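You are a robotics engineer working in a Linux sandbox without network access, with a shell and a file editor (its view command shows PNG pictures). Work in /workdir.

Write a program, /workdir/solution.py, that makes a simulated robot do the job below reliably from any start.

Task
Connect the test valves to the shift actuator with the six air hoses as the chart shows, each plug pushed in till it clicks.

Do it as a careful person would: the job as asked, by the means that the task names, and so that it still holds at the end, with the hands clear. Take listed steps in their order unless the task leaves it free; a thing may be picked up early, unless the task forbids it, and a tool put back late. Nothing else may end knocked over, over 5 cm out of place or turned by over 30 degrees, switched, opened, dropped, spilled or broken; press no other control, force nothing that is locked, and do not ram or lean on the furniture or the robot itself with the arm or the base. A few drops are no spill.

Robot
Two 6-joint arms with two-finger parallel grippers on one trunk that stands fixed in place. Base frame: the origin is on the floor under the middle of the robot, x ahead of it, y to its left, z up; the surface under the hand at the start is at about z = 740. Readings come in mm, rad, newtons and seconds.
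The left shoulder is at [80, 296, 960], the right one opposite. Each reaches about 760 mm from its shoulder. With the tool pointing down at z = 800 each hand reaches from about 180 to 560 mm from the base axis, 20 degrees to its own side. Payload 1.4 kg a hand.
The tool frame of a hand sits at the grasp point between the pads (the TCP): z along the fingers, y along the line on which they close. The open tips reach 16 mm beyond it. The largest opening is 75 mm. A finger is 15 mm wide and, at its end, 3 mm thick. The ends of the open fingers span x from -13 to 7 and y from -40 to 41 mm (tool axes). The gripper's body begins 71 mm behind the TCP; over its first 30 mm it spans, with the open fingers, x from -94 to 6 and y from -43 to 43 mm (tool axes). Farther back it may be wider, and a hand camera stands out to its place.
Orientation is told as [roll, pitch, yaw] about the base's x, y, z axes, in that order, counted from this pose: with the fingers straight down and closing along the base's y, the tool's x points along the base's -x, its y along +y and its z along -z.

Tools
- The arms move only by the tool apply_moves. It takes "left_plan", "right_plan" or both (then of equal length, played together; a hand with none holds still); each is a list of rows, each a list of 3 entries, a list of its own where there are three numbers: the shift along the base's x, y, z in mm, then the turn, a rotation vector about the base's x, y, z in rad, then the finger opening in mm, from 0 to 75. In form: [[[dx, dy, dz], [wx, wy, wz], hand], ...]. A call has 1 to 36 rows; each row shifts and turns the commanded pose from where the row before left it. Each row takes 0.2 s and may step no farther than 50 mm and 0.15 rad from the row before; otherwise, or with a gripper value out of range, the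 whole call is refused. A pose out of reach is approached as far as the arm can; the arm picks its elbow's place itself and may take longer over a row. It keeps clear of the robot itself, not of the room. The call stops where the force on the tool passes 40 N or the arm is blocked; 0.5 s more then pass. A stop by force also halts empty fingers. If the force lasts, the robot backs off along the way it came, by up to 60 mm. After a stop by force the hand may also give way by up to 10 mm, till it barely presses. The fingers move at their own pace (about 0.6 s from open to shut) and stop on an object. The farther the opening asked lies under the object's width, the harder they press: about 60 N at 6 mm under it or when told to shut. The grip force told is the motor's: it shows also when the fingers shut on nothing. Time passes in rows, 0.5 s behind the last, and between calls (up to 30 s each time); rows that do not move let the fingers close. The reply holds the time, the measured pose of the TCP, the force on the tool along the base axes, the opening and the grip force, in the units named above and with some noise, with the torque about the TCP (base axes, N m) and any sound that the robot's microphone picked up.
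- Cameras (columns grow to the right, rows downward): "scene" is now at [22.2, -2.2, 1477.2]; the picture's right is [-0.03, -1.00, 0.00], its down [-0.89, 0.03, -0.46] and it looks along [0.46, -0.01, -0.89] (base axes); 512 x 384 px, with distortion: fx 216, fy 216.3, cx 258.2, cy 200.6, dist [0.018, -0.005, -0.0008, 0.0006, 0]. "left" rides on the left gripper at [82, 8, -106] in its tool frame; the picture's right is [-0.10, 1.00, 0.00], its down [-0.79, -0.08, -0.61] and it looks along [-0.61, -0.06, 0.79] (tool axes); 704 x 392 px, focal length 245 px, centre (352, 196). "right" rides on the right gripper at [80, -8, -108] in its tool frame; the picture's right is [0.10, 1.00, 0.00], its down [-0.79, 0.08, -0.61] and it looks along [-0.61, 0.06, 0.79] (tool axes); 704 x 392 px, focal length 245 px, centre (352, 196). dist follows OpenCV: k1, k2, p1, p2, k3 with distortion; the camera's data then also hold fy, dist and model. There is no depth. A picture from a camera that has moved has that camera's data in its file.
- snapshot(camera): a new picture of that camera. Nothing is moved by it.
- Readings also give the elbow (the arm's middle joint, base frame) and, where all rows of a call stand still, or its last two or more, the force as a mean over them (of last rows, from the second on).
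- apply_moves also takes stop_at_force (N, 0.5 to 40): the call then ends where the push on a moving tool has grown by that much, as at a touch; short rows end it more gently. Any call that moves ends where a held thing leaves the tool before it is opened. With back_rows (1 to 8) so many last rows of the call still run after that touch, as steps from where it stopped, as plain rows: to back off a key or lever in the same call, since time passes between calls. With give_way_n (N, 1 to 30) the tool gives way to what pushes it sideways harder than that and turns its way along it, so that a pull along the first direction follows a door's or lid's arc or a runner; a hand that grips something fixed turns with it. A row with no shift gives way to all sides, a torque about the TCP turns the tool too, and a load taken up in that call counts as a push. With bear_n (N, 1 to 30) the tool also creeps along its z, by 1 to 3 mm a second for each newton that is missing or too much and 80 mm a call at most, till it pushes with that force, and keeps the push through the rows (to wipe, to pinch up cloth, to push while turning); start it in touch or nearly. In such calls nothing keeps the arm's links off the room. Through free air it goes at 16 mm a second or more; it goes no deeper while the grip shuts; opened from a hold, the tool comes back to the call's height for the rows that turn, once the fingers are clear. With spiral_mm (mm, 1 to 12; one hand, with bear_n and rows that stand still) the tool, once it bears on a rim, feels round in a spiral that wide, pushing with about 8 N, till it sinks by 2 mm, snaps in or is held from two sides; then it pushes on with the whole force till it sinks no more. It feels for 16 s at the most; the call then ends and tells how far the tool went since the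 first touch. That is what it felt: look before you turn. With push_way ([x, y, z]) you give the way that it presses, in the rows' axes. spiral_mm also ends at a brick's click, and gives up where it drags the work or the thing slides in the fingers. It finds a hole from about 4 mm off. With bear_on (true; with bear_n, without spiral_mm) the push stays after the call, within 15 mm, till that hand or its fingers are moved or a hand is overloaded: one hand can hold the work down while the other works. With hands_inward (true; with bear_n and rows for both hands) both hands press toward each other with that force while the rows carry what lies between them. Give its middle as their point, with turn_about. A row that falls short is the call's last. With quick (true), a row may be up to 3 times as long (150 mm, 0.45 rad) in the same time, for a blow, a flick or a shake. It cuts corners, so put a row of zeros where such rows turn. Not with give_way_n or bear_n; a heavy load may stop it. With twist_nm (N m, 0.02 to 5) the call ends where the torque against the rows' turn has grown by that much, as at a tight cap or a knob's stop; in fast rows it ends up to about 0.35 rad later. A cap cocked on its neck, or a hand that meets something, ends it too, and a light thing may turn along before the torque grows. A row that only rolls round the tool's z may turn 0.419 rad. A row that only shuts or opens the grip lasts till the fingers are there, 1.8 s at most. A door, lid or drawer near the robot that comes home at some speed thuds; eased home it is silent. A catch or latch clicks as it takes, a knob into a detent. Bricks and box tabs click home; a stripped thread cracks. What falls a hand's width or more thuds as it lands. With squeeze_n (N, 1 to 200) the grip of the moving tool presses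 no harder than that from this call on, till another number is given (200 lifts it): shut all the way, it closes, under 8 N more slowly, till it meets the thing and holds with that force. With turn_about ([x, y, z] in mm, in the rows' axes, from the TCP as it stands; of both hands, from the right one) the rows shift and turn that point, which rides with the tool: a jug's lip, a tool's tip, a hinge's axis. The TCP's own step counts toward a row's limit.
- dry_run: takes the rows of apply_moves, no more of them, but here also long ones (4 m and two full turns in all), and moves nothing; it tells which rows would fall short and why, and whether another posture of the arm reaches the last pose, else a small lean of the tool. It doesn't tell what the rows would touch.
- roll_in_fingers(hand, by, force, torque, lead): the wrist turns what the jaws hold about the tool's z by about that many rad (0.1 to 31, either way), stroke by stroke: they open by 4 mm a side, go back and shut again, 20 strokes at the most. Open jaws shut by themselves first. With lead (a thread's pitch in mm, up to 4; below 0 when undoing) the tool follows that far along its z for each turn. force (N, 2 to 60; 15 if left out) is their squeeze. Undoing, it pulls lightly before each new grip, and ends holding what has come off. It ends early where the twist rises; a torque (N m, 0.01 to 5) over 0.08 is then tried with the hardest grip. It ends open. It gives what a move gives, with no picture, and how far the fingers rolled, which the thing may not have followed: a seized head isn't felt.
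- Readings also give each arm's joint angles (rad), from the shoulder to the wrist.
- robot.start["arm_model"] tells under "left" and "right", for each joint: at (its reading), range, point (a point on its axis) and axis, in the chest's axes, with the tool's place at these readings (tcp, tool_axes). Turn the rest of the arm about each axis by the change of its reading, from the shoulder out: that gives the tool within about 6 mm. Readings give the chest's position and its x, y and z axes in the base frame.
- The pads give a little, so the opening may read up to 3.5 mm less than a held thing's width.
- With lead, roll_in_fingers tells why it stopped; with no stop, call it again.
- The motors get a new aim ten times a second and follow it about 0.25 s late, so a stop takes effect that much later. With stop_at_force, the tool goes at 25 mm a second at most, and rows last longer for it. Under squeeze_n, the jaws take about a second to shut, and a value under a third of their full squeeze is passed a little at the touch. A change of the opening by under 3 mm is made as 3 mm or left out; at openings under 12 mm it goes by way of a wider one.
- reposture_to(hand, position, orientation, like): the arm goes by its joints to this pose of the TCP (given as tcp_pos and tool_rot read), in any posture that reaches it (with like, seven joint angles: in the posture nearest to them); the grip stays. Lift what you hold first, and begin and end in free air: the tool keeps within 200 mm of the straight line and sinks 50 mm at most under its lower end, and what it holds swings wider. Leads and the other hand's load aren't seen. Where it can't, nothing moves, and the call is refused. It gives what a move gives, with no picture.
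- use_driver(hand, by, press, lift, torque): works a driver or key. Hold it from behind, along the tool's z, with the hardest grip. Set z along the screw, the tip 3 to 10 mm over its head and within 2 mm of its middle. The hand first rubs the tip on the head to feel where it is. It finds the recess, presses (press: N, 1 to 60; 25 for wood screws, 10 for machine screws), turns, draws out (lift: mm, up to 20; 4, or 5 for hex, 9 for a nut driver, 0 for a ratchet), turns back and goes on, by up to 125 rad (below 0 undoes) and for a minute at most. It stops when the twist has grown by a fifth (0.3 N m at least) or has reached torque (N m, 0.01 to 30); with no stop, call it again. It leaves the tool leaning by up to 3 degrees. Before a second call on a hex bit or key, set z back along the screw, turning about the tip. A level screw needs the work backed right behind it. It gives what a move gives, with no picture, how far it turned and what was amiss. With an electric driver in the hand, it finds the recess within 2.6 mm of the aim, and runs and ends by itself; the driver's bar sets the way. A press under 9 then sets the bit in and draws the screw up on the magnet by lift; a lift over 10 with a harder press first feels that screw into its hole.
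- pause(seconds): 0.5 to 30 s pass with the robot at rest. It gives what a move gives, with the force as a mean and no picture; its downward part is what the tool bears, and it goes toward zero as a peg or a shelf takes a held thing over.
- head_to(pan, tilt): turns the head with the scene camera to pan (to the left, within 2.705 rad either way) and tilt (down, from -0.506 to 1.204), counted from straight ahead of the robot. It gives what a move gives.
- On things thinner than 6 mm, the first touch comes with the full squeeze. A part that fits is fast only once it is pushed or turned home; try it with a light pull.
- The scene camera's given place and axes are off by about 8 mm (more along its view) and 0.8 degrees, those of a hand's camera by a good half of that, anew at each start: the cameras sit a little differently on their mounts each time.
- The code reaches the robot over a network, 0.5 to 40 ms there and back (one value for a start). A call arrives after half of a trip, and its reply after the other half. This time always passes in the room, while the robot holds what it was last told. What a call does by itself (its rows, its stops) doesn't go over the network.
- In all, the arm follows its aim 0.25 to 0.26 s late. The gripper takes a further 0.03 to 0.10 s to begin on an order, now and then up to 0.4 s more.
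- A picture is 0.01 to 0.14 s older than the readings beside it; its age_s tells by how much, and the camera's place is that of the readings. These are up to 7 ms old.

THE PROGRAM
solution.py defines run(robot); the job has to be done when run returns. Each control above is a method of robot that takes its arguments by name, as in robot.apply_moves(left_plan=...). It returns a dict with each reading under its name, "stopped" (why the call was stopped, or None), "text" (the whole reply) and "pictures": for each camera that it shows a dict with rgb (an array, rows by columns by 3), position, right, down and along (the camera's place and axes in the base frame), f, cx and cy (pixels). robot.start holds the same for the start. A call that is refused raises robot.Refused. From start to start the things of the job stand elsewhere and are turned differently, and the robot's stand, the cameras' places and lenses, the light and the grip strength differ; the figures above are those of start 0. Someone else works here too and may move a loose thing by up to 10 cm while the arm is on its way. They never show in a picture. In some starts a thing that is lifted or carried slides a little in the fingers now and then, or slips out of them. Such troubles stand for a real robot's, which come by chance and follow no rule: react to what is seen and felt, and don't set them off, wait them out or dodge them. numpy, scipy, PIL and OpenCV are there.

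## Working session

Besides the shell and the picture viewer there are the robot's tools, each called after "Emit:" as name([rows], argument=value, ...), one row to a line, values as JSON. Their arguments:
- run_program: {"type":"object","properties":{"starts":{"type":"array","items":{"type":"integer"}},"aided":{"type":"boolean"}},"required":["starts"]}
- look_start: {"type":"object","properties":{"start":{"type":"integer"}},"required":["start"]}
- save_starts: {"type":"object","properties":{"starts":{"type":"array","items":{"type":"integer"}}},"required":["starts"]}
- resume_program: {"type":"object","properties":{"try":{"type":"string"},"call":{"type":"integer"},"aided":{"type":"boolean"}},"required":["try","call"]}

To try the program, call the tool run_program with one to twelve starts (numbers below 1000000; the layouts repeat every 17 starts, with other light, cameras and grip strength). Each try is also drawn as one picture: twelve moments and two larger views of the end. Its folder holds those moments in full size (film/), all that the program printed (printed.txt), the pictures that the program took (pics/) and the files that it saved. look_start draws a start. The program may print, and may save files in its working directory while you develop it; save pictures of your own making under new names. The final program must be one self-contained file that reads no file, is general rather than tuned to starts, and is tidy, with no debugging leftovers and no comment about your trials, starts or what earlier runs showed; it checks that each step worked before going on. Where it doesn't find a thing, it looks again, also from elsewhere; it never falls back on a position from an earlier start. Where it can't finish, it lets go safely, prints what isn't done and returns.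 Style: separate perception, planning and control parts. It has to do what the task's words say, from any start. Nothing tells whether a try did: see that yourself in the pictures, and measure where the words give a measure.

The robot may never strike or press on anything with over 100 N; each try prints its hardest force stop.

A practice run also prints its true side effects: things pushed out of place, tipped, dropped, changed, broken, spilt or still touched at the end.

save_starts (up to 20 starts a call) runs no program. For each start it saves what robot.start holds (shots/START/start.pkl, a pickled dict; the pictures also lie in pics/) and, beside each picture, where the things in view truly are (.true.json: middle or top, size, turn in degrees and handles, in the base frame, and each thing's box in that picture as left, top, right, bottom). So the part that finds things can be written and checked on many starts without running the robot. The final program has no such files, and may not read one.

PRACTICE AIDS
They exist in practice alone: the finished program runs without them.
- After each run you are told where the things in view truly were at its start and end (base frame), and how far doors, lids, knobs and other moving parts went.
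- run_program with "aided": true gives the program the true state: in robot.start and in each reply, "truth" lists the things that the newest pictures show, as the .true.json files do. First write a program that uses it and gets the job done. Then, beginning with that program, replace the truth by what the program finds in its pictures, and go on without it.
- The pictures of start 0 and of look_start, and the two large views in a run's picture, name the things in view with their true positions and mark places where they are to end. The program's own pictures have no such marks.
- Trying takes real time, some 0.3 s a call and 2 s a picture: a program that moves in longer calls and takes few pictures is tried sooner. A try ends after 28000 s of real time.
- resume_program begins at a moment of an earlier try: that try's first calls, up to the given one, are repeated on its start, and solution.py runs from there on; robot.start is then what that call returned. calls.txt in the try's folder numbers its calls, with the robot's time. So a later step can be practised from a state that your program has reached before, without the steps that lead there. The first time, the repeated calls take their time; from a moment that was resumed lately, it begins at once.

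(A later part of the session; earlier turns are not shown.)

```bash
cd /workdir; cat src/c_plug.py src/e_arm.py
```

```text
# A plug's frame lies in the middle of its coloured body, with x toward the tip.
NOTHING, BRASS, PAINT = range(3)
PLUG_TIP, PLUG_RADIUS, STEM = 31.0, 8.0, 14.0
PLUG_PARTS = np.array([(17, 30, 2.5, BRASS), (11, 17, 7.8, BRASS), (-10.3, 11, 7.8, PAINT),
                       (-18, -10.3, 3.8, PAINT), (-45, -18, 2, PAINT)])


def plug_stuff(eye, points):
    """What of a plug is seen from `eye` toward the points, all in the plug's frame."""
    rays = (points - eye)[:, None]
    back, front, radius, stuff = PLUG_PARTS.T
    square = (rays[..., 1:] ** 2).sum(-1)
    nearest = -(rays[..., 1:] @ eye[1:]) / square
    depth = nearest ** 2 - (eye[1:] @ eye[1:] - radius ** 2) / square
    half = np.sqrt(np.maximum(depth, 0))
    ends = (np.array([back, front])[:, None] - eye[0]) / (rays[..., 0] + 1e-9)
    enter, leave = np.maximum(nearest - half, ends.min(0)), np.minimum(nearest + half, ends.max(0))
    enter[enter >= leave] = np.inf
    return np.where(np.isfinite(enter.min(1)), stuff[enter.argmin(1)], NOTHING).astype(int)


PLUG_SIDES = np.array([(x, 2.5) for x in range(19, 29, 2)] + [(x, 7.9) for x in range(-9, 17, 2)]
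                      + [(-14, 3.7), (-16, 3.7)])
PLUG_RIMS = np.array([(17, 8.0), (11, 8.0), (-10.4, 7.7)])


def plug_outline(eye, gripped):
    """Points on the edges that show from `eye`, their outward directions, and the stuff inside and outside.
    Between fingers the sides are too dark to be seen, but the back rim stands out all round."""
    toward, away = np.arctan2(eye[1], eye[2]), max(np.hypot(eye[1], eye[2]), 9.0)
    edges = [(x, radius, angle, 0) for x, radius in PLUG_RIMS for angle in np.linspace(-np.pi, np.pi, 33)[1:]]
    if not gripped:
        edges += [(x, radius, side * np.arccos(radius / away), 1) for x, radius in PLUG_SIDES for side in (-1, 1)]
    x, radius, angle, lengthwise = np.array(edges).T
    sine, cosine = np.sin(angle + toward), np.cos(angle + toward)
    points = np.stack([x, radius * sine, radius * cosine], 1)
    normals = np.cross(np.where(lengthwise[:, None], [1, 0, 0], np.stack([0 * x, cosine, -sine], 1)), points - eye)
    normals /= np.linalg.norm(normals, axis=1, keepdims=True)
    inner, close, outer, beyond = (plug_stuff(eye, points + k * normals) for k in (-1.2, -0.4, 0.4, 1.2))
    keep = (close != outer) & (close == inner) & (outer == beyond) & ~((x == 17) & (np.abs(angle) < 0.3))
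    if gripped:
        keep |= (x < 0) & (np.abs(angle) < 1.6)
    normals[inner < outer] *= -1
    return points[keep], normals[keep], np.maximum(inner, outer)[keep], np.minimum(inner, outer)[keep]


HUES = {"red": (2, 8), "orange": (25, 7), "brass": (41, 7), "yellow": (53, 6), "green": (78, 10), "blue": (220, 15)}
COLOURS = ("blue", "green", "red", "yellow", "white", "orange")


class PlugSight:
    """Finds plugs in one picture. `camera` is the camera's pose in the frame that the plugs are given in."""

    def __init__(self, picture, camera):
        self.picture, self.camera = picture, camera
        self.rgb = picture.rgb.astype(np.float32)
        hue, saturation, value = cv2.split(cv2.cvtColor(self.rgb / 255, cv2.COLOR_RGB2HSV))
        vivid = np.clip((saturation - 0.25) / 0.25, 0, 1) * np.clip((value - 0.1) / 0.1, 0, 1)
        self.maps = {name: vivid * np.exp(-0.5 * (((hue - middle + 180) % 360 - 180) / width) ** 4)
                     for name, (middle, width) in HUES.items()}
        pale = value[:len(value) // 2][(saturation < 0.25)[:len(value) // 2]]
        table = np.median(pale) if len(pale) else 1.0
        self.maps["white"] = (1 - vivid) * np.clip((value - table) / min(0.35 * table, 1.02 - table), 0, 1)

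    def _outline(self, plug, gripped=False):
        """The outline's points, pixels, outward pixel steps for one mm, and the stuff inside and outside."""
        camera = inverse(plug) @ self.camera
        points, normals, inner, outer = plug_outline(camera[:3, 3], gripped)
        pixels = self.picture.pixels(points, camera)
        return points, pixels, self.picture.pixels(points + normals, camera) - pixels, inner, outer

    def _contrast(self, colour, inside, outside, inner, outer):
        """How well the colours at these pixels, a row for each point of the outline, match the plug's."""
        paint, brass = (sample(self.maps[name], inside) - sample(self.maps[name], outside) for name in (colour, "brass"))
        return np.where((inner == BRASS)[:, None], brass, np.where((outer == BRASS)[:, None], (paint - brass) / 2, paint))

    def slide(self, colour, plug, reach):
        """The best match of the outline within `reach` mm across the view: its score and the plug's pose."""
        _, pixels, out, inner, outer = self._outline(plug)
        depth = carry(inverse(self.camera), plug[:3, 3])[2]
        if depth < 40:
            return -1.0, plug
        steps = np.arange(-reach, reach + 0.1, 1.5 if reach > 3 else 1.0)
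        shifts = np.stack(np.meshgrid(steps, steps), -1).reshape(-1, 2)
        spots = pixels[:, None] + shifts * self.picture.focal / depth
        scores = self._contrast(colour, spots - 1.8 * out[:, None], spots + 1.8 * out[:, None], inner, outer).mean(0)
        return scores.max(), nudged(plug, np.r_[self.camera[:3, :2] @ shifts[scores.argmax()], 0, 0, 0])

    def fit(self, colour, plug, expected, spread, gripped=False):
        """Draws the outline onto the edges. `spread` bounds the step from `expected`, in the plug's axes."""
        for search in (3.0, 2.0, 1.5):
            points, pixels, out, inner, outer = self._outline(plug, gripped)
            across = out / np.linalg.norm(out, axis=1, keepdims=True)
            steps = np.arange(-search - 1, search + 1.1, 0.5)
            spots = pixels[:, None] + steps[:, None] * across[:, None]
            shades = sample(self.rgb, spots)
            slopes = np.linalg.norm(shades[:, 2:] - shades[:, :-2], axis=-1)
            fitting = self._contrast(colour, spots - 1.5 * across[:, None], spots + 1.5 * across[:, None], inner, outer)
            best = (slopes * (0.3 + np.maximum(fitting[:, 1:-1], 0) * (inner != outer)[:, None]))[:, 1:-1].argmax(1) + 1
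            around = np.take_along_axis(slopes, best[:, None] + [-1, 0, 1], 1)
            offsets = steps[best + 1] + 0.5 * np.clip([peak_offset(*three) for three in around], -1, 1)
            noise = (0.25 + 6 / (around[:, 1] + 0.1)) * search / 1.5
            edges = pixels + offsets[:, None] * across

            def misfit(step):
                moved = self.picture.pixels(points, inverse(expected @ nudged(np.eye(4), step)) @ self.camera)
                return ((moved - edges) * across).sum(1) / noise

            step, _ = robust_fit(misfit, step_between(np.eye(4), inverse(expected) @ plug), spread, 1.5, np.zeros(6), 3)
            plug = expected @ nudged(np.eye(4), step)
        return self.slide(colour, plug, 0)[0], plug

    def on_table(self, colour, plug):
        """The score and pose of a plug that lies on the table about where `plug` shows."""
        eye = self.camera[:3, 3]
        ray = plug[:3, 3] - eye
        level = lying_at(eye + ray * (PLUG_RADIUS - eye[2]) / min(ray[2], -1.0), heading_of(plug))
        return self.fit(colour, level, level, [8, 8, 0.7, 0.001, 0.01, 0.3])

    def find_lying(self, colour):
        """All plugs of this colour on the table, the clearest first."""
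        ground = np.stack([*np.meshgrid(np.arange(-350, 150, 3.0), np.arange(-600, 600, 3.0)),
                           np.full((400, 167), PLUG_RADIUS)], -1)
        blobs = cv2.blur(sample(self.maps[colour], self.picture.pixels(ground, self.camera)), (5, 5))
        blobs[(ground[..., 0] > -8) & (np.abs(ground[..., 1]) < RIG_HALF_WIDTH)] = 0
        found = []
        for _ in range(8):
            _, strength, _, (u, v) = cv2.minMaxLoc(blobs)
            if strength < 0.42:
                break
            cv2.circle(blobs, (u, v), 6, 0, -1)
            trials = [self.slide(colour, lying_at(ground[v, u], heading), 7.5)
                      for heading in np.linspace(-np.pi, np.pi, 24, endpoint=False)]
            score, plug = max(trials, key=lambda trial: trial[0])
            if score > 0.25:
                found.append(self.on_table(colour, plug))
        return distinct(found)


def lying_at(point, heading):
    return pose(turn([0, 0, heading]), [point[0], point[1], PLUG_RADIUS])


def heading_of(plug):
    return np.arctan2(plug[1, 0], plug[0, 0])


def distinct(sightings):
    """Of these (score, pose) pairs the best of each plug, the clearest first."""
    kept = []
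    for score, plug in sorted(sightings, key=lambda sighting: -sighting[0]):
        if all(np.linalg.norm(plug[:3, 3] - other[:3, 3]) > 14 for _, other in kept):
            kept.append((score, plug))
    return kept

# ======================================================================================
# Control
# ======================================================================================

class Linkage:
    """Forward and inverse kinematics of one arm."""

    JOINTS = [0, 1, 3, 4, 5, 6]

    def __init__(self, model, chest):
        self.rest, self.limits, points, axes = (np.array(model[key], float)[self.JOINTS]
                                                for key in ("at", "range", "point", "axis"))
        self.points = carry(chest, points)
        self.axes = np.array([chest[:3, :3] @ unit(axis) for axis in axes])
        self.tool = chest @ pose(Rotation.from_matrix(np.array(model["tool_axes"]).T).as_matrix(), model["tcp"])

    def _links(self, joints):
        links = [np.eye(4)]
        for point, axis, angle in zip(self.points, self.axes, joints - self.rest):
            rotation = turn(axis * angle)
            links.append(links[-1] @ pose(rotation, point - rotation @ point))
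        return links

    def forward(self, joints):
        return self._links(joints)[-1] @ self.tool

    def jacobian(self, joints):
        links = self._links(joints)
        axes = np.array([link[:3, :3] @ axis for link, axis in zip(links, self.axes)])
        points = np.array([carry(link, point) for link, point in zip(links, self.points)])
        return np.vstack([np.cross(axes, (links[-1] @ self.tool)[:3, 3] - points).T, axes.T])

    def solve(self, tool, start):
        """The joints near `start` that give this tool pose, or None."""
        joints, weights = np.array(start, float), np.repeat([0.004, 1.0], 3)
        for _ in range(40):
            error = step_between(self.forward(joints), tool) * weights
            if np.abs(error).max() < 2e-5:
                return joints
            slopes = self.jacobian(joints) * weights[:, None]
            change = np.linalg.solve(slopes.T @ slopes + 1e-5 * np.eye(6), slopes.T @ error)
            joints += change / max(1.0, np.abs(change).max() / 0.35)
        return None

    def room(self, joints):
        """How far the joints are from the nearest end of their ranges."""
        return np.min([joints - self.limits[:, 0], self.limits[:, 1] - joints])



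class Calibration:
    """Learns from fixes on the socket faces where a hand's camera truly is at given joint readings."""

    SPREAD = np.r_[[0.035] * 6, 15, 15, 3, 0.03, [1.0] * 3, [0.008] * 3]
    SCATTER = np.diag(np.repeat([0.8, 0.003], 3) ** 2)

    def __init__(self, linkage, rig, mount):
        self.linkage, self.rough_rig, self.rough_mount = linkage, rig, mount
        self.views, self.rest = [], np.zeros(6)
        self._use(np.zeros(16))

    def _use(self, values):
        self.values, self.offsets = values, values[:6]
        self.base = inverse(nudged(self.rough_rig, np.r_[values[6:9], 0, 0, values[9]]))
        self.mount = nudged(self.rough_mount, values[10:])

    def _modelled(self, joints):
        return self.base @ self.linkage.forward(joints + self.offsets)

    def tool(self, joints):
        return nudged(self._modelled(joints), self.rest)

    def joints_for(self, tool, near):
        joints = self.linkage.solve(inverse(self.base) @ nudged(tool, -self.rest), near + self.offsets)
        return None if joints is None else joints - self.offsets

    def learn(self, joints, fix):
        """Refits the model, with this fix in the place of older ones from nearly the same posture."""
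        scatter = np.linalg.inv(fix.information + np.diag(np.repeat([30.0, 0.2], 3) ** -2)) + self.SCATTER
        self.views = [view for view in self.views if np.abs(view[0] - joints).max() > 0.15][-15:]
        self.views.append((joints, fix.camera, np.linalg.cholesky(np.linalg.inv(scatter)).T))

        def misfit(values):
            self._use(values)
            return np.concatenate([weight @ step_between(self._modelled(at) @ self.mount, camera)
                                   for at, camera, weight in self.views])

        self._use(robust_fit(misfit, self.values, self.SPREAD, 3.0, np.zeros(16), 4)[0])

    def follow(self, joints, fix):
        """Takes up what the model leaves over at this posture."""
        self.rest = step_between(self._modelled(joints), fix.camera @ inverse(self.mount))


class Halted(Exception):
    """A move was stopped before its end or could not be planned."""


class Arm:
    """One arm with its gripper and camera. Tool poses are true ones, in the rig's frame."""

    STIFFNESS = np.array([80, 80, 80, 10, 10, 10]) * 1e3
    FRICTION = np.array([6.5, 23, 13, 16, 11.5, 10]) * 1e-3

    def __init__(self, robot, hand, rig, tracker):
        start = robot.start
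        self.robot, self.hand, self.tracker = robot, hand, tracker
        self.linkage = Linkage(start["arm_model"][hand], pose(np.array(start["chest axes"]).T, start["chest position"]))
        self.calibration = Calibration(self.linkage, rig, nominal_mount(hand))
        self.aim = self._read(start)
        self.opening, self.leaning, self.heard = 75.0, np.zeros(6), ""
        self.lags = np.array([self.FRICTION, self.FRICTION])

    @property
    def tool(self):
        return self.calibration.tool(self.joints)

    def _read(self, reply):
        axes = Rotation.from_euler("xyz", reply[self.hand + "_tool_rot"]).as_matrix() @ TOOL_DOWN
        reading = pose(axes, reply[self.hand + "_tcp_pos"])
        joints = np.array(reply[self.hand + "_joint angles"])[Linkage.JOINTS]
        exact = self.linkage.solve(reading, joints)
        self.joints = joints if exact is None else exact
        self.width = reply[self.hand + "_gripper_width"]
        self.force = np.array(reply[self.hand + "_ft_force"])
        return reading

    def _send(self, aims):
        """Leads the commanded pose through these poses, one row each."""
        rows = []
        for aim in aims:
            step = step_between(self.aim, aim)
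            count = int(max(np.linalg.norm(step[:3]) / 49, np.linalg.norm(step[3:]) / 0.148)) + 1
            rows += [[(step[:3] / count).tolist(), (step[3:] / count).tolist(), float(self.opening)]] * count
            self.aim = aim
        self.heard = ""
        for first in range(0, len(rows), 36):
            reply = self.robot.apply_moves(**{self.hand + "_plan": rows[first:first + 36]})
            reading = self._read(reply)
            self.heard += reply["text"]
            LOG.append(("go", self.hand, self.aim, self.joints, reply))  #dev
            if reply["stopped"]:
                self.aim, self.leaning = reading, np.zeros(6)
                raise Halted(reply["stopped"])

    def reaches(self, tool, margin=0.0):
        """The joints for this tool pose, if they keep this far from the ends of their ranges."""
        joints = self.calibration.joints_for(tool, self.linkage.rest)
        return joints if joints is not None and self.linkage.room(joints) > margin else None

    def move(self, *tools, pace=35.0, push=(0, 0, 0), at=(0, 0, 0), free=True):
        """Goes straight from pose to pose, `pace` mm a row, with the joints' friction made up for.
        The aim is set so far beyond the last pose that the point `at` presses with the force `push`."""
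        start, joints, aims = self.tool, self.joints, []
        for tool in tools:
            step = step_between(start, tool)
            count = int(max(np.linalg.norm(step[:3]) / pace, np.linalg.norm(step[3:]) / 0.12)) + 1
            for share in np.arange(1, count + 1) / count:
                before, joints = joints, self.calibration.joints_for(nudged(start, share * step), joints)
                if joints is None:
                    raise Halted("a pose is out of reach")
                self.leaning = np.clip(self.leaning + (joints - before) / 0.0015, -1, 1)
                wrench = np.r_[push, np.cross(np.subtract(at, tool[:3, 3]), push)]
                give = self.linkage.jacobian(joints + self.calibration.offsets).T @ wrench / self.STIFFNESS
                aimed = joints + give + self.leaning * np.where(self.leaning > 0, *self.lags)
                aims.append(self.linkage.forward(aimed))
            start = tool
        started = self.joints
        self._send(aims + aims[-1:])
        if free:
            lag, moved = aimed - self.joints, (np.abs(joints - started) > 0.01) & (np.abs(self.leaning) == 1)
            for way, sign in enumerate((1, -1)):
                seen = np.clip(sign * lag, 0.3 * self.FRICTION, 1.8 * self.FRICTION)
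                self.lags[way] += 0.25 * (moved & (self.leaning == sign)) * (seen - self.lags[way])

    def grip(self, opening):
        self.opening = opening
        self._send([self.aim] * 3)

    def look(self, learn=True):
        """Takes a picture, and sets the arm's own pose right by the socket faces where they show."""
        reply = self.robot.snapshot(camera=self.hand)
        picture, calibration = Picture(reply["pictures"][self.hand]), self.calibration
        expected = self.tool @ calibration.mount
        fix = self.tracker.locate(picture, expected, len(calibration.views) >= 3)
        if fix:
            if learn:
                calibration.learn(self.joints, fix)
            calibration.follow(self.joints, fix)
        self.fixed = fix is not None
        LOG.append(("snap", self.hand, reply, self.joints, expected, fix, self.tool @ calibration.mount, calibration.mount))  #dev
        self.truth = reply.get("truth")  #dev
        note("look", len(LOG), fix and (fix.marks, step_between(expected, fix.camera) * DEG))  #dev
        return PlugSight(picture, self.tool @ calibration.mount)
```

```bash
cd /workdir; cat dev/build.py dev/devhead.py dev/base.py; cat dev/x5.py dev/x6.py; cat dev/t18.py
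```

```text
import sys,glob,re
# build.py final | dev [extra files]
mode=sys.argv[1]; parts=[open(f).read() for f in sorted(glob.glob('/workdir/src/*.py'))]
if mode=='dev': parts.insert(1,open('/workdir/dev/devhead.py').read()); parts+=[open(f).read() for f in sys.argv[2:]]
s=''.join(parts)
if mode=='final': s=''.join(l for l in s.splitlines(True) if not l.rstrip().endswith('#dev'))
open('/workdir/solution.py','w').write(s); compile(s,'solution.py','exec'); print(len(s.splitlines()),'lines')
import pickle as _pickle, time as _time
np.set_printoptions(suppress=True, linewidth=220, precision=1)
LOG = []
NOTES = []
DEG = np.array([1, 1, 1, 57.3, 57.3, 57.3])
def note(*a):
    t = next((l[4]["time_s"] for l in reversed(LOG) if l[0] == "go"), 0)
    NOTES.append("%6.1f " % t + " ".join("%.2f" % x if isinstance(x, float) else str(x) for x in a))
def dump(robot):
    open("notes.txt", "w").write("\n".join(NOTES) + "\n")
    import dataclasses
    out = []
    for l in LOG:
        l = [dataclasses.asdict(x) if dataclasses.is_dataclass(x) else x for x in l]
        if l[0] == "snap":
            l[2] = dict(l[2], pictures={k: dict(p, rgb=cv2.imencode(".png", np.ascontiguousarray(p["rgb"]))[1]) for k, p in l[2]["pictures"].items()})
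        out.append(l)
    _pickle.dump((robot.start, out), open("log.pkl", "wb"))
def extra(text):
    return [l for l in text.split("\n") if not l.startswith(("left", "right", "chest", "head", "time"))]
import pickle,json,time,glob,sys,os
for _f in sorted(glob.glob('/workdir/src/*.py')): exec(open(_f).read())
exec(open('/workdir/dev/devhead.py').read())
RIG0=pose(point=(515,0,740))
def load(f):
    j=json.load(open(f[:-4]+'.json')); j['rgb']=cv2.imread(f)[...,::-1]; return Picture(j)
def draw(pic,px,col=(255,0,255),r=30,s=6,c=None,im=None):
    c=np.round(px.mean(0) if c is None else c).astype(int)
    if im is None: im=cv2.resize(cv2.getRectSubPix(pic.rgb[...,::-1].copy(),(2*r+1,2*r+1),(float(c[0]),float(c[1]))),None,fx=s,fy=s,interpolation=cv2.INTER_CUBIC)
    for p in px: cv2.circle(im,tuple(int(v) for v in np.round((p-c+r+.5)*s-.5)),1,col,-1)
    return im
def tile(ims,cols,out,flip=True):
    ims=[i[::-1,::-1] if flip else i for i in ims]
    while len(ims)%cols: ims.append(ims[0]*0)
    cv2.imwrite(out,np.vstack([np.hstack(ims[i:i+cols]) for i in range(0,len(ims),cols)]))

def read_log(run):
    st,log=pickle.load(open(f'/workdir/runs/{run}/log.pkl','rb')); return st,log
def pic_of(l):
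    p=list(l[2]['pictures'].values())[0]; return Picture(dict(p,rgb=cv2.imdecode(p['rgb'],1)))
def tool_at(p,pitch,yaw=0): return pose(turn([0,0,yaw])@turn([0,-pitch,0])@TOOL_DOWN,p)
RIG=pose(point=(515,0,740))
def true_plugs(a,col): return [pose(turn([0,0,np.radians(t['yaw']+90)])@turn([0,np.radians(90-t['tilt']),0]),np.array(t['centre'])-[515,0,740])@pose(point=(-10,0,0)) for t in a.truth if t['name']==col+' hose plug']
def survey(a):
    s=SIDE[a.hand]; pics=[]
    for p,pi,ya in(([-115,190*s,190],.15,0),([-65,250*s,130],.6,-.3*s),([-65,120*s,120],.6,0.1*s)):
        a.move(tool_at(p,pi,ya)); pics.append(a.look().picture)
    c=a.calibration; c.rough_mount=find_mount(a.hand,pics); views=c.views; a.look(); a.move(tool_at([-135,350*s,180],.4))
GRASP=tool_at([-9,0,13],.55)
def pick(a,col,P):
    a.opening=30
    for h in(70,25,8,0):
        a.move(nudged(P@GRASP,np.r_[0,0,h,0,0,0])); S=a.look()
        sc,Q=S.slide(col,P,6); sc,P=S.fit(col,Q,P,[8,8,1,.001,.02,.2]); T=min(true_plugs(a,col),key=lambda T:np.linalg.norm(T[:3,3]-P[:3,3]))
        note('plug',sc,step_between(T,P)*DEG,'tool off',step_between(P@GRASP,a.tool)*DEG)
    a.grip(0); note('width',a.width); held=inverse(a.tool)@P
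    return held
def see(a,col,held,learn=True):
    S=a.look(learn); P=a.tool@held; sc,Q=S.slide(col,P,4); sc,Q=S.fit(col,Q,P,[3,1.5,3,.001,.05,.03],True); T=min(true_plugs(a,col),key=lambda T:np.linalg.norm(T[:3,3]-P[:3,3]))
    note('held',sc,'tip',carry(Q,[31,0,0]),'axis',Q[1:3,0]*57.3,'err',step_between(T,Q)*DEG,'F',a.force,extra(a.heard)); return inverse(a.tool)@Q
def aim(held,tip):
    P=pose(point=np.array(tip)-[31,0,0]); ax=held[:3,0]; y=unit(np.array([0,1,0])-ax*ax[1]); H=pose(np.array([ax,y,np.cross(ax,y)]).T,held[:3,3]); return P@inverse(H)
def insert(a,col,held,y):
    a.move(nudged(a.tool,np.r_[-10,0,60,0,0,0]),aim(held,[-40,y,70]),aim(held,[-25,y,48])); held=see(a,col,held)
    for x in(-10,-5):
        a.move(aim(held,[x,y,41.5]),pace=8); held=see(a,col,held)
    for i in range(6):
        a.move(aim(held,[6,y,40.5]),pace=5,free=False); held=see(a,col,held,False)
        if carry(a.tool@held,[31,0,0])[0]>3: break
        if i%2: a.move(aim(held,[-5,y,41.5]),pace=8); held=see(a,col,held)
    for F in(3,6,8,10,12,14,16):
        a.move(aim(held,[14,y,40]),pace=5,push=(F,0,0),at=(0,y,40),free=False); held=see(a,col,held,False)
        if extra(a.heard): break
    a.move(aim(held,[14,y,40]),free=False); held=see(a,col,held,False)
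    a.grip(28); a.move(nudged(a.tool,np.r_[-15,0,40,0,0,0])); a.look(); note(true_plugs(a,col)[0][:3,3],true_plugs(a,col)[1][:3,3])
def run(robot):
  try:
    TR=FaceTracker(); L,R=Arm(robot,'left',RIG,TR),Arm(robot,'right',RIG,TR)
    R.move(tool_at([-215,-480,260],0)); survey(L)
    L.move(tool_at([-85,220,130],.3)); L.look()
    P=max(true_plugs(L,'blue'),key=lambda P:P[1,3]); insert(L,'blue',pick(L,'blue',P),250)
  except Halted as e: note('halted',e)
  finally: dump(robot)
def tool_at(p,pitch,yaw=0): return pose(turn([0,0,yaw])@turn([0,-pitch,0])@TOOL_DOWN,p)
RIG=pose(point=(515,0,740))
def true_plugs(a,col): return [pose(turn([0,0,np.radians(t['yaw']+90)])@turn([0,np.radians(90-t['tilt']),0]),np.array(t['centre'])-[515,0,740])@pose(point=(-10,0,0)) for t in a.truth if t['name']==col+' hose plug']
def survey(a):
    s=SIDE[a.hand]; pics=[]
    for p,pi,ya in(([-115,190*s,190],.15,0),([-65,250*s,130],.6,-.3*s),([-65,120*s,120],.6,0.1*s)):
        a.move(tool_at(p,pi,ya)); pics.append(a.look().picture)
    c=a.calibration; c.rough_mount=find_mount(a.hand,pics); views=c.views; a.look(); a.move(tool_at([-135,350*s,180],.4))
GRASP=tool_at([-9,0,13],.55)
def pick(a,col,P):
    a.opening=30
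    for h in(70,25,8,0):
        a.move(nudged(P@GRASP,np.r_[0,0,h,0,0,0])); S=a.look()
        sc,Q=S.slide(col,P,6); sc,P=S.fit(col,Q,P,[8,8,1,.001,.02,.2]); T=min(true_plugs(a,col),key=lambda T:np.linalg.norm(T[:3,3]-P[:3,3]))
        note('plug',sc,step_between(T,P)*DEG,'tool off',step_between(P@GRASP,a.tool)*DEG)
    a.grip(0); note('width',a.width); held=inverse(a.tool)@P
    return held
def see(a,col,held,learn=True):
    S=a.look(learn); P=a.tool@held; sc,Q=S.slide(col,P,4); sc,Q=S.fit(col,Q,P,[3,1.5,3,.001,.05,.03],True); T=min(true_plugs(a,col),key=lambda T:np.linalg.norm(T[:3,3]-P[:3,3]))
    note('held',sc,'tip',carry(Q,[31,0,0]),'axis',Q[1:3,0]*57.3,'err',step_between(T,Q)*DEG,'F',a.force,extra(a.heard)); return inverse(a.tool)@Q
def aim(held,tip):
    P=pose(point=np.array(tip)-[31,0,0]); ax=held[:3,0]; y=unit(np.array([0,1,0])-ax*ax[1]); H=pose(np.array([ax,y,np.cross(ax,y)]).T,held[:3,3]); return P@inverse(H)
def insert(a,col,held,y):
    a.move(nudged(a.tool,np.r_[-10,0,60,0,0,0]),aim(held,[-40,y,70]),aim(held,[-25,y,48])); held=see(a,col,held)
    for x in(-10,-5):
        a.move(aim(held,[x,y,41.5]),pace=8); held=see(a,col,held)
    a.move(aim(held,[6,y,40.5]),pace=5,free=False); held=see(a,col,held,False)
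    for F in(3,7,10,12):
        a.move(aim(held,[11,y,40]),pace=5,push=(F,0,0),at=(0,y,40),free=False); held=see(a,col,held,False)
    if MODE[0]==0:
        a.move(aim(held,[8,y,40]),free=False); held=see(a,col,held,False)
        for F in(-2,-4,-6,-9):
            a.move(aim(held,[5,y,40]),pace=5,push=(F,0,0),at=(0,y,40),free=False); held=see(a,col,held,False)
    else:
        for F in(14,17,20,23,26):
            send=a._send; got=[]; a._send=got.extend
            a.move(aim(held,[11,y,40]),pace=5,push=(F,0,0),at=(0,y,40),free=False); a._send=send
            d=step_between(a.aim,got[-1]); a.aim=got[-1]
            o=a.robot.apply_moves(left_plan=[[list(d[:3]/4),list(d[3:]/4),0]]*4+[[[0,0,0],[0,0,0],0]]*2,bear_n=F,push_way=[1,0,0],bear_on=True); a._read(o); a.heard=o['text']; LOG.append(('go','left',a.aim,a.joints,o))
            note(o['text'] if F==14 else ''); held=see(a,col,held,False)
            if o['stopped']: break
MODE=[0]
def run(robot):
  try:
    TR=FaceTracker(); L,R=Arm(robot,'left',RIG,TR),Arm(robot,'right',RIG,TR)
    R.move(tool_at([-215,-480,260],0)); survey(L)
    L.move(tool_at([-85,220,130],.3)); L.look()
    P=max(true_plugs(L,'blue'),key=lambda P:P[1,3]); MODE[0]=int(P[0,3]<-80); insert(L,'blue',pick(L,'blue',P),250)
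  except Halted as e: note('halted',e)
  finally: dump(robot)
exec(open('/workdir/dev/base.py').read())
V=pickle.load(open('dev/views2.pkl','rb')); good={c:[] for c in COLOURS}; bad=[]; miss=[]; t0=time.time(); ims=[]
def true_plug(t): return pose(turn([0,0,np.radians(t['yaw']+90)]),np.array(t['centre'])-[515,0,740])@pose(point=(-10,0,0))
for i,k,h,pd,cam,T in V:
    if cam[2,3]<200: continue
    p=Picture(pd); S=PlugSight(p,cam)
    for col in COLOURS:
        F=S.find_lying(col); P=[true_plug(t) for t in T if t['name'].startswith(col)]
        for sc,Q in F:
            if any(np.linalg.norm(Q[:3,3]-x[:3,3])<5 and abs(wrap(heading_of(Q)-heading_of(x)))<.15 for x in P) or (col=='orange' and Q[1,3]<-150): good[col].append(sc)
            else: bad.append((sc,col,i,k,h,Q[:2,3],draw(p,S._outline(Q)[1],r=26,s=3)))
        for x in P:
            px=S._outline(x)[1]
            if p.holds(px).all() and not any(np.linalg.norm(Q[:3,3]-x[:3,3])<5 for _,Q in F) and sample(p.gray,px[None]).mean()>75: miss.append(draw(p,px,r=26,s=3))
print(time.time()-t0,len(miss),len(bad)); np.set_printoptions(precision=2)
for c in good: print(c,len(good[c]),np.percentile(good[c],[0,5,20,50]))
bad.sort(key=lambda b:-b[0])
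for b in bad[:20]: print(b[:6])
tile([b[6] for b in bad[:20]]+miss[:20],10,'v/m.png')
```

View /workdir/start0/pics/000_scene.png

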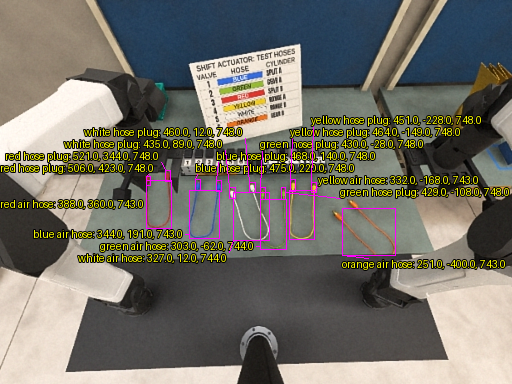

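```bash
cd /workdir; ls runs; ls runs/004_start0/pics | head -60; ls shots/0 shots/0/pics; cat dev/mont.py dev/crop.py dev/t15.py; cat dev/x2s.py | head -60
```

```text
002_start1
003_start0
004_start0
004_start1
004_start10
004_start11
004_start2
004_start3
004_start4
004_start5
004_start6
004_start7
004_start8
004_start9
005_start0
006_start0
007_start0
008_start0
009_start0
009_start1
009_start2
010_start0
010_start1
011_start0
011_start2
012_start0
012_start2
013_start0
013_start2
000_left.json
000_left.png
000_right.json
000_right.png
000_scene.json
000_scene.png
002_scene.json
002_scene.png
004_left.json
004_left.png
005_right.json
005_right.png
007_left.json
007_left.png
008_right.json
008_right.png
011_left.json
011_left.png
012_right.json
012_right.png
014_left.json
014_left.png
015_right.json
015_right.png
018_right.json
018_right.png
shots/0:
pics
start.pkl

shots/0/pics:
000_left.json
000_left.png
000_left.true.json
000_right.json
000_right.png
000_right.true.json
000_scene.json
000_scene.png
000_scene.true.json
import sys,cv2,numpy as np
# mont.py out cols scale [rot] files...
out,cols,sc=sys.argv[1],int(sys.argv[2]),float(sys.argv[3]); fs=sys.argv[4:]
ims=[]
for f in fs:
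    im=cv2.imread(f)
    if im.shape[1]==704: im=im[::-1,::-1].copy()
    im=cv2.resize(im,None,fx=sc,fy=sc,interpolation=cv2.INTER_CUBIC if sc>1 else cv2.INTER_AREA)
    cv2.putText(im,f.split('/')[-1][:-4],(4,16),0,.55,(0,255,255),1)
    ims.append(im)
H=max(i.shape[0] for i in ims);W=max(i.shape[1] for i in ims)
ims=[cv2.copyMakeBorder(i,0,H-i.shape[0],0,W-i.shape[1],0) for i in ims]
while len(ims)%cols: ims.append(np.zeros_like(ims[0]))
cv2.imwrite(out,np.vstack([np.hstack(ims[i:i+cols]) for i in range(0,len(ims),cols)]))
import sys,cv2,numpy as np
# crop.py out file x0 y0 x1 y1 scale  (coordinates in the upright (rotated) picture)
out,f=sys.argv[1:3]; x0,y0,x1,y1,s=map(int,sys.argv[3:8])
im=cv2.imread(f)
if im.shape[1]==704: im=im[::-1,::-1]
c=cv2.resize(im[y0:y1,x0:x1],None,fx=s,fy=s,interpolation=cv2.INTER_CUBIC)
for x in range((x0+19)//20*20,x1,20):
    X=int((x-x0+.5)*s); cv2.line(c,(X,0),(X,8),(0,0,255),1); cv2.putText(c,str(x),(X-12,20),0,.4,(0,0,255),1)
for y in range((y0+19)//20*20,y1,20):
    Y=int((y-y0+.5)*s); cv2.line(c,(0,Y),(8,Y),(0,0,255),1); cv2.putText(c,str(y),(10,Y+4),0,.4,(0,0,255),1)
cv2.imwrite(out,c)
exec(open('/workdir/dev/base.py').read())
ims=[]
for k in range(12):
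    p=load(f'runs/004_start{k}/pics/002_scene.png'); X,Y=np.meshgrid(np.arange(640,150,-2.),np.arange(500,-500,-2.),indexing='ij')
    im=sample(p.rgb[...,::-1].copy(),p.pixels(np.stack([X,Y,X*0+745],-1))); cv2.putText(im,str(k),(4,16),0,.6,(0,255,255),2); ims.append(im)
tile(ims,3,'v/m.png',False)
MODEL={'left': {'at': [0.19984, 0.12182, 0.0, 1.65928, 1.35926, 1.57446, 0.19513], 'range': [[-2.58309, 3.01942], [-1.53589, 2.05949], [0.0, 0.0], [0.03491, 3.05433], [-1.53589, 1.53589], [0.03491, 3.10669], [-2.05949, 2.05949]], 'point': [[60.0, 300.0, -40.9], [79.6, 296.0, 0.0], [79.6, 296.0, 0.0], [111.0, 289.6, 262.0], [358.2, 239.6, 269.6], [397.0, 231.7, 195.6], [358.3, 239.7, 160.3]], 'axis': [[0.0, 0.0, -1.0], [0.1985, 0.9801, 0.0], [0.0, 0.0, 0.0], [0.1985, 0.9801, 0.0], [0.1985, 0.9801, 0.0], [0.9801, -0.1985, 0.0011], [-0.0018, -0.0035, 1.0]], 'slides': [False, False, False, False, False, False, False], 'tcp': [314.5, 240.4, 29.2], 'tool_axes': [[-1.0, 0.0047, -0.0018], [0.0047, 1.0, 0.0035], [0.0018, 0.0035, -1.0]]}, 'right': {'at': [-0.43389, 0.10455, 0.0, 1.68791, 1.35333, 1.57621, -0.42377], 'range': [[-2.58309, 3.01942], [-1.53589, 2.05949], [0.0, 0.0], [0.03491, 3.05433], [-1.53589, 1.53589], [0.03491, 3.10669], [-2.05949, 2.05949]], 'point': [[60.0, -300.0, -40.9], [78.2, -308.4, 0.0], [78.2, -308.4, 0.0], [103.2, -320.0, 262.6], [332.0, -426.0, 267.2], [367.5, -442.5, 193.1], [331.5, -426.0, 157.9]], 'axis': [[0.0, 0.0, 1.0], [0.4204, 0.9074, 0.0], [0.0, 0.0, 0.0], [0.4204, 0.9074, 0.0], [0.4204, 0.9074, 0.0], [-0.9074, 0.4204, 0.0041], [-0.006, -0.0031, -1.0]], 'slides': [False, False, False, False, False, False, False], 'tcp': [286.7, -425.9, 27.2], 'tool_axes': [[-0.9999, 0.0101, 0.006], [0.0101, 0.9999, -0.0032], [-0.006, -0.0031, -1.0]]}}
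CMD=np.array([[-0.8711859282460568, -0.01989748298806212, 0.4905499875943669, 479.67145998836816], [-0.032778660367212636, 0.9993063386569206, -0.017679391178728535, 250.26860771788526], [-0.4898579363959242, -0.031481608740259674, -0.8712336935640143, 790.1881485554777], [0.0, 0.0, 0.0, 1.0]])
OFF=np.array([0.00911899348122951, 0.002656846989815639, -0.0006461328401364992, 0.0027868898333528705, 0.031430157071839354, -0.013660028443471518])
MOUNT=np.array([[-0.1017256218181781, -0.790953043881999, -0.6033615667570361, 71.43117945150586], [0.9948124723618472, -0.08100573342463288, -0.06153223533763947, 9.16976739737415], [-0.00020663739821987328, -0.6064910168552687, 0.7950903117098382, -105.0759540642902], [0.0, 0.0, 0.0, 1.0]])

def resume(robot):
    robot.start['arm_model']=MODEL; a=A(robot,'left'); a.cmd=CMD; a.off=OFF; a.mount=MOUNT; a.g=0; return a
def brief(a):
    o=a.o; print('   t',o['time_s'],'tool',step_between(tool_at([0,0,0],.5),a.tool())*[1,1,1,57,57,57],'F',o['left_ft_force'],o['left_ft_torque'],[l for l in o['text'].split('\n') if not l.startswith(('left','right','chest','head','time'))])
```

```bash
cd /workdir; python dev/t15.py; python dev/mont.py v/a.png 2 1 runs/004_start0/pics/018_right.png runs/004_start3/pics/018_right.png runs/004_start6/pics/018_right.png runs/004_start9/pics/018_right.png; python dev/mont.py v/b.png 2 1.5 runs/004_start0/pics/002_scene.png runs/004_start3/pics/002_scene.png runs/004_start6/pics/002_scene.png runs/004_start9/pics/002_scene.png
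```

```text
(no output)
```

View /workdir/v/m.png

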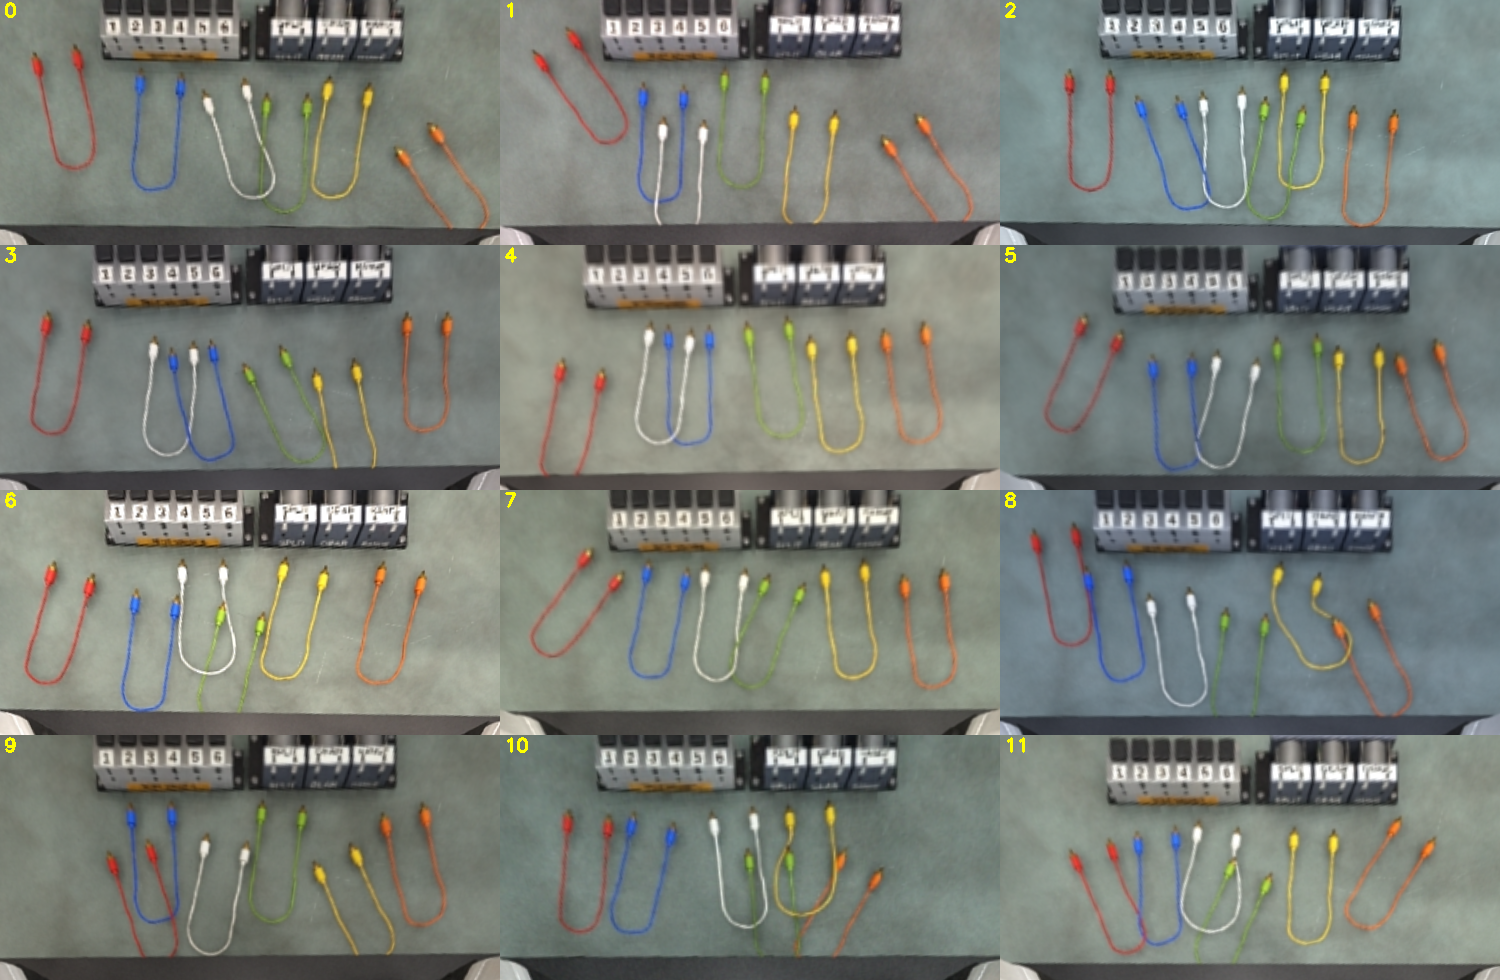

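View /workdir/v/a.png

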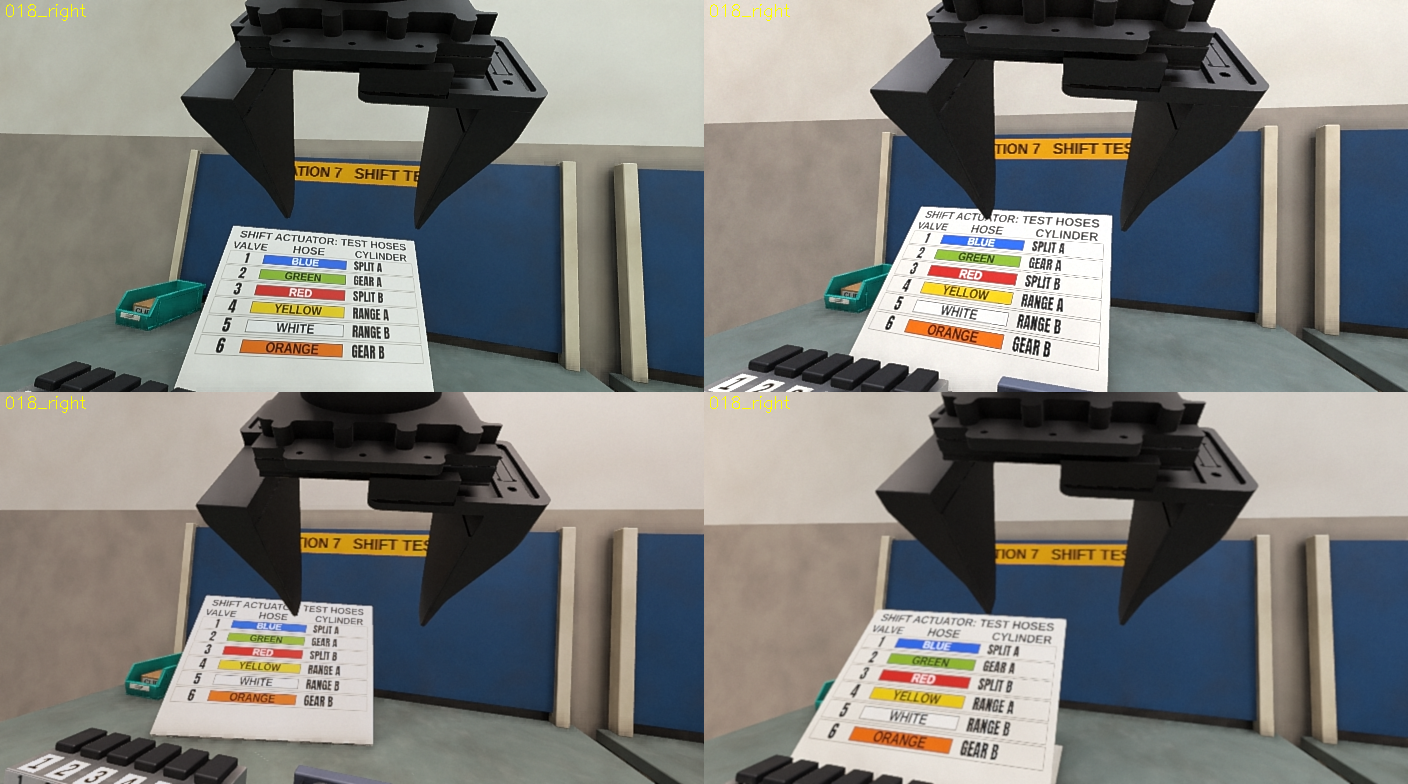

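View /workdir/v/b.png

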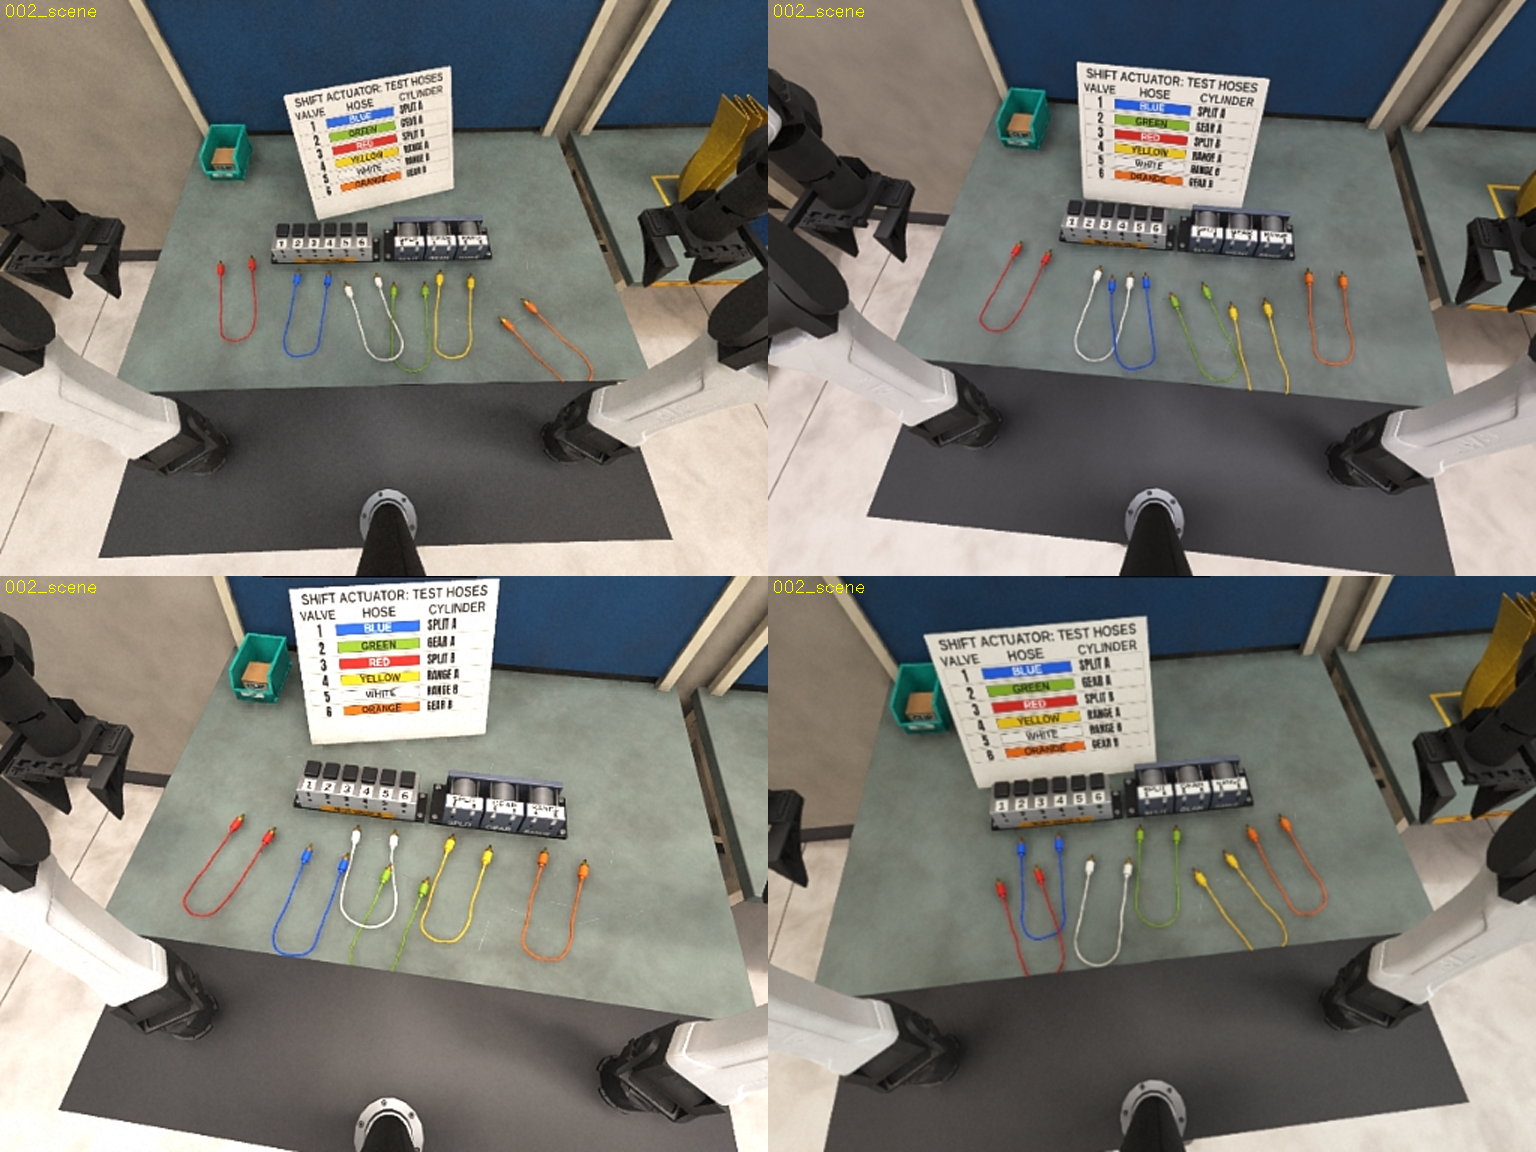

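```bash
cd /workdir; ls runs/013_start2 runs/013_start2/film runs/012_start0/film; ls runs/013_start2/pics | tail -5; python - <<'E'
import cv2,glob
for f in sorted(glob.glob('runs/013_start2/film/*'))[:2]+glob.glob('runs/013_start2/*.png'): print(f,cv2.imread(f).shape)
E
```

```text
runs/012_start0/film:
00_0s.png
01_5s.png
02_5s.png
03_11s.png
04_17s.png
05_24s.png
06_24s.png
07_30s.png
08_36s.png
09_42s.png
10_42s.png
11_47s.png

runs/013_start2:
calls.txt
film
film.png
log.pkl
notes.txt
pics
printed.txt
solution.py

runs/013_start2/film:
00_0s.png
01_5s.png
02_5s.png
03_11s.png
04_16s.png
05_16s.png
06_23s.png
07_23s.png
08_28s.png
09_33s.png
10_33s.png
11_38s.png
042_left.png
044_left.json
044_left.png
046_left.json
046_left.png
runs/013_start2/film/00_0s.png (400, 640, 3)
runs/013_start2/film/01_5s.png (400, 640, 3)
runs/013_start2/film.png (1000, 1280, 3)
```

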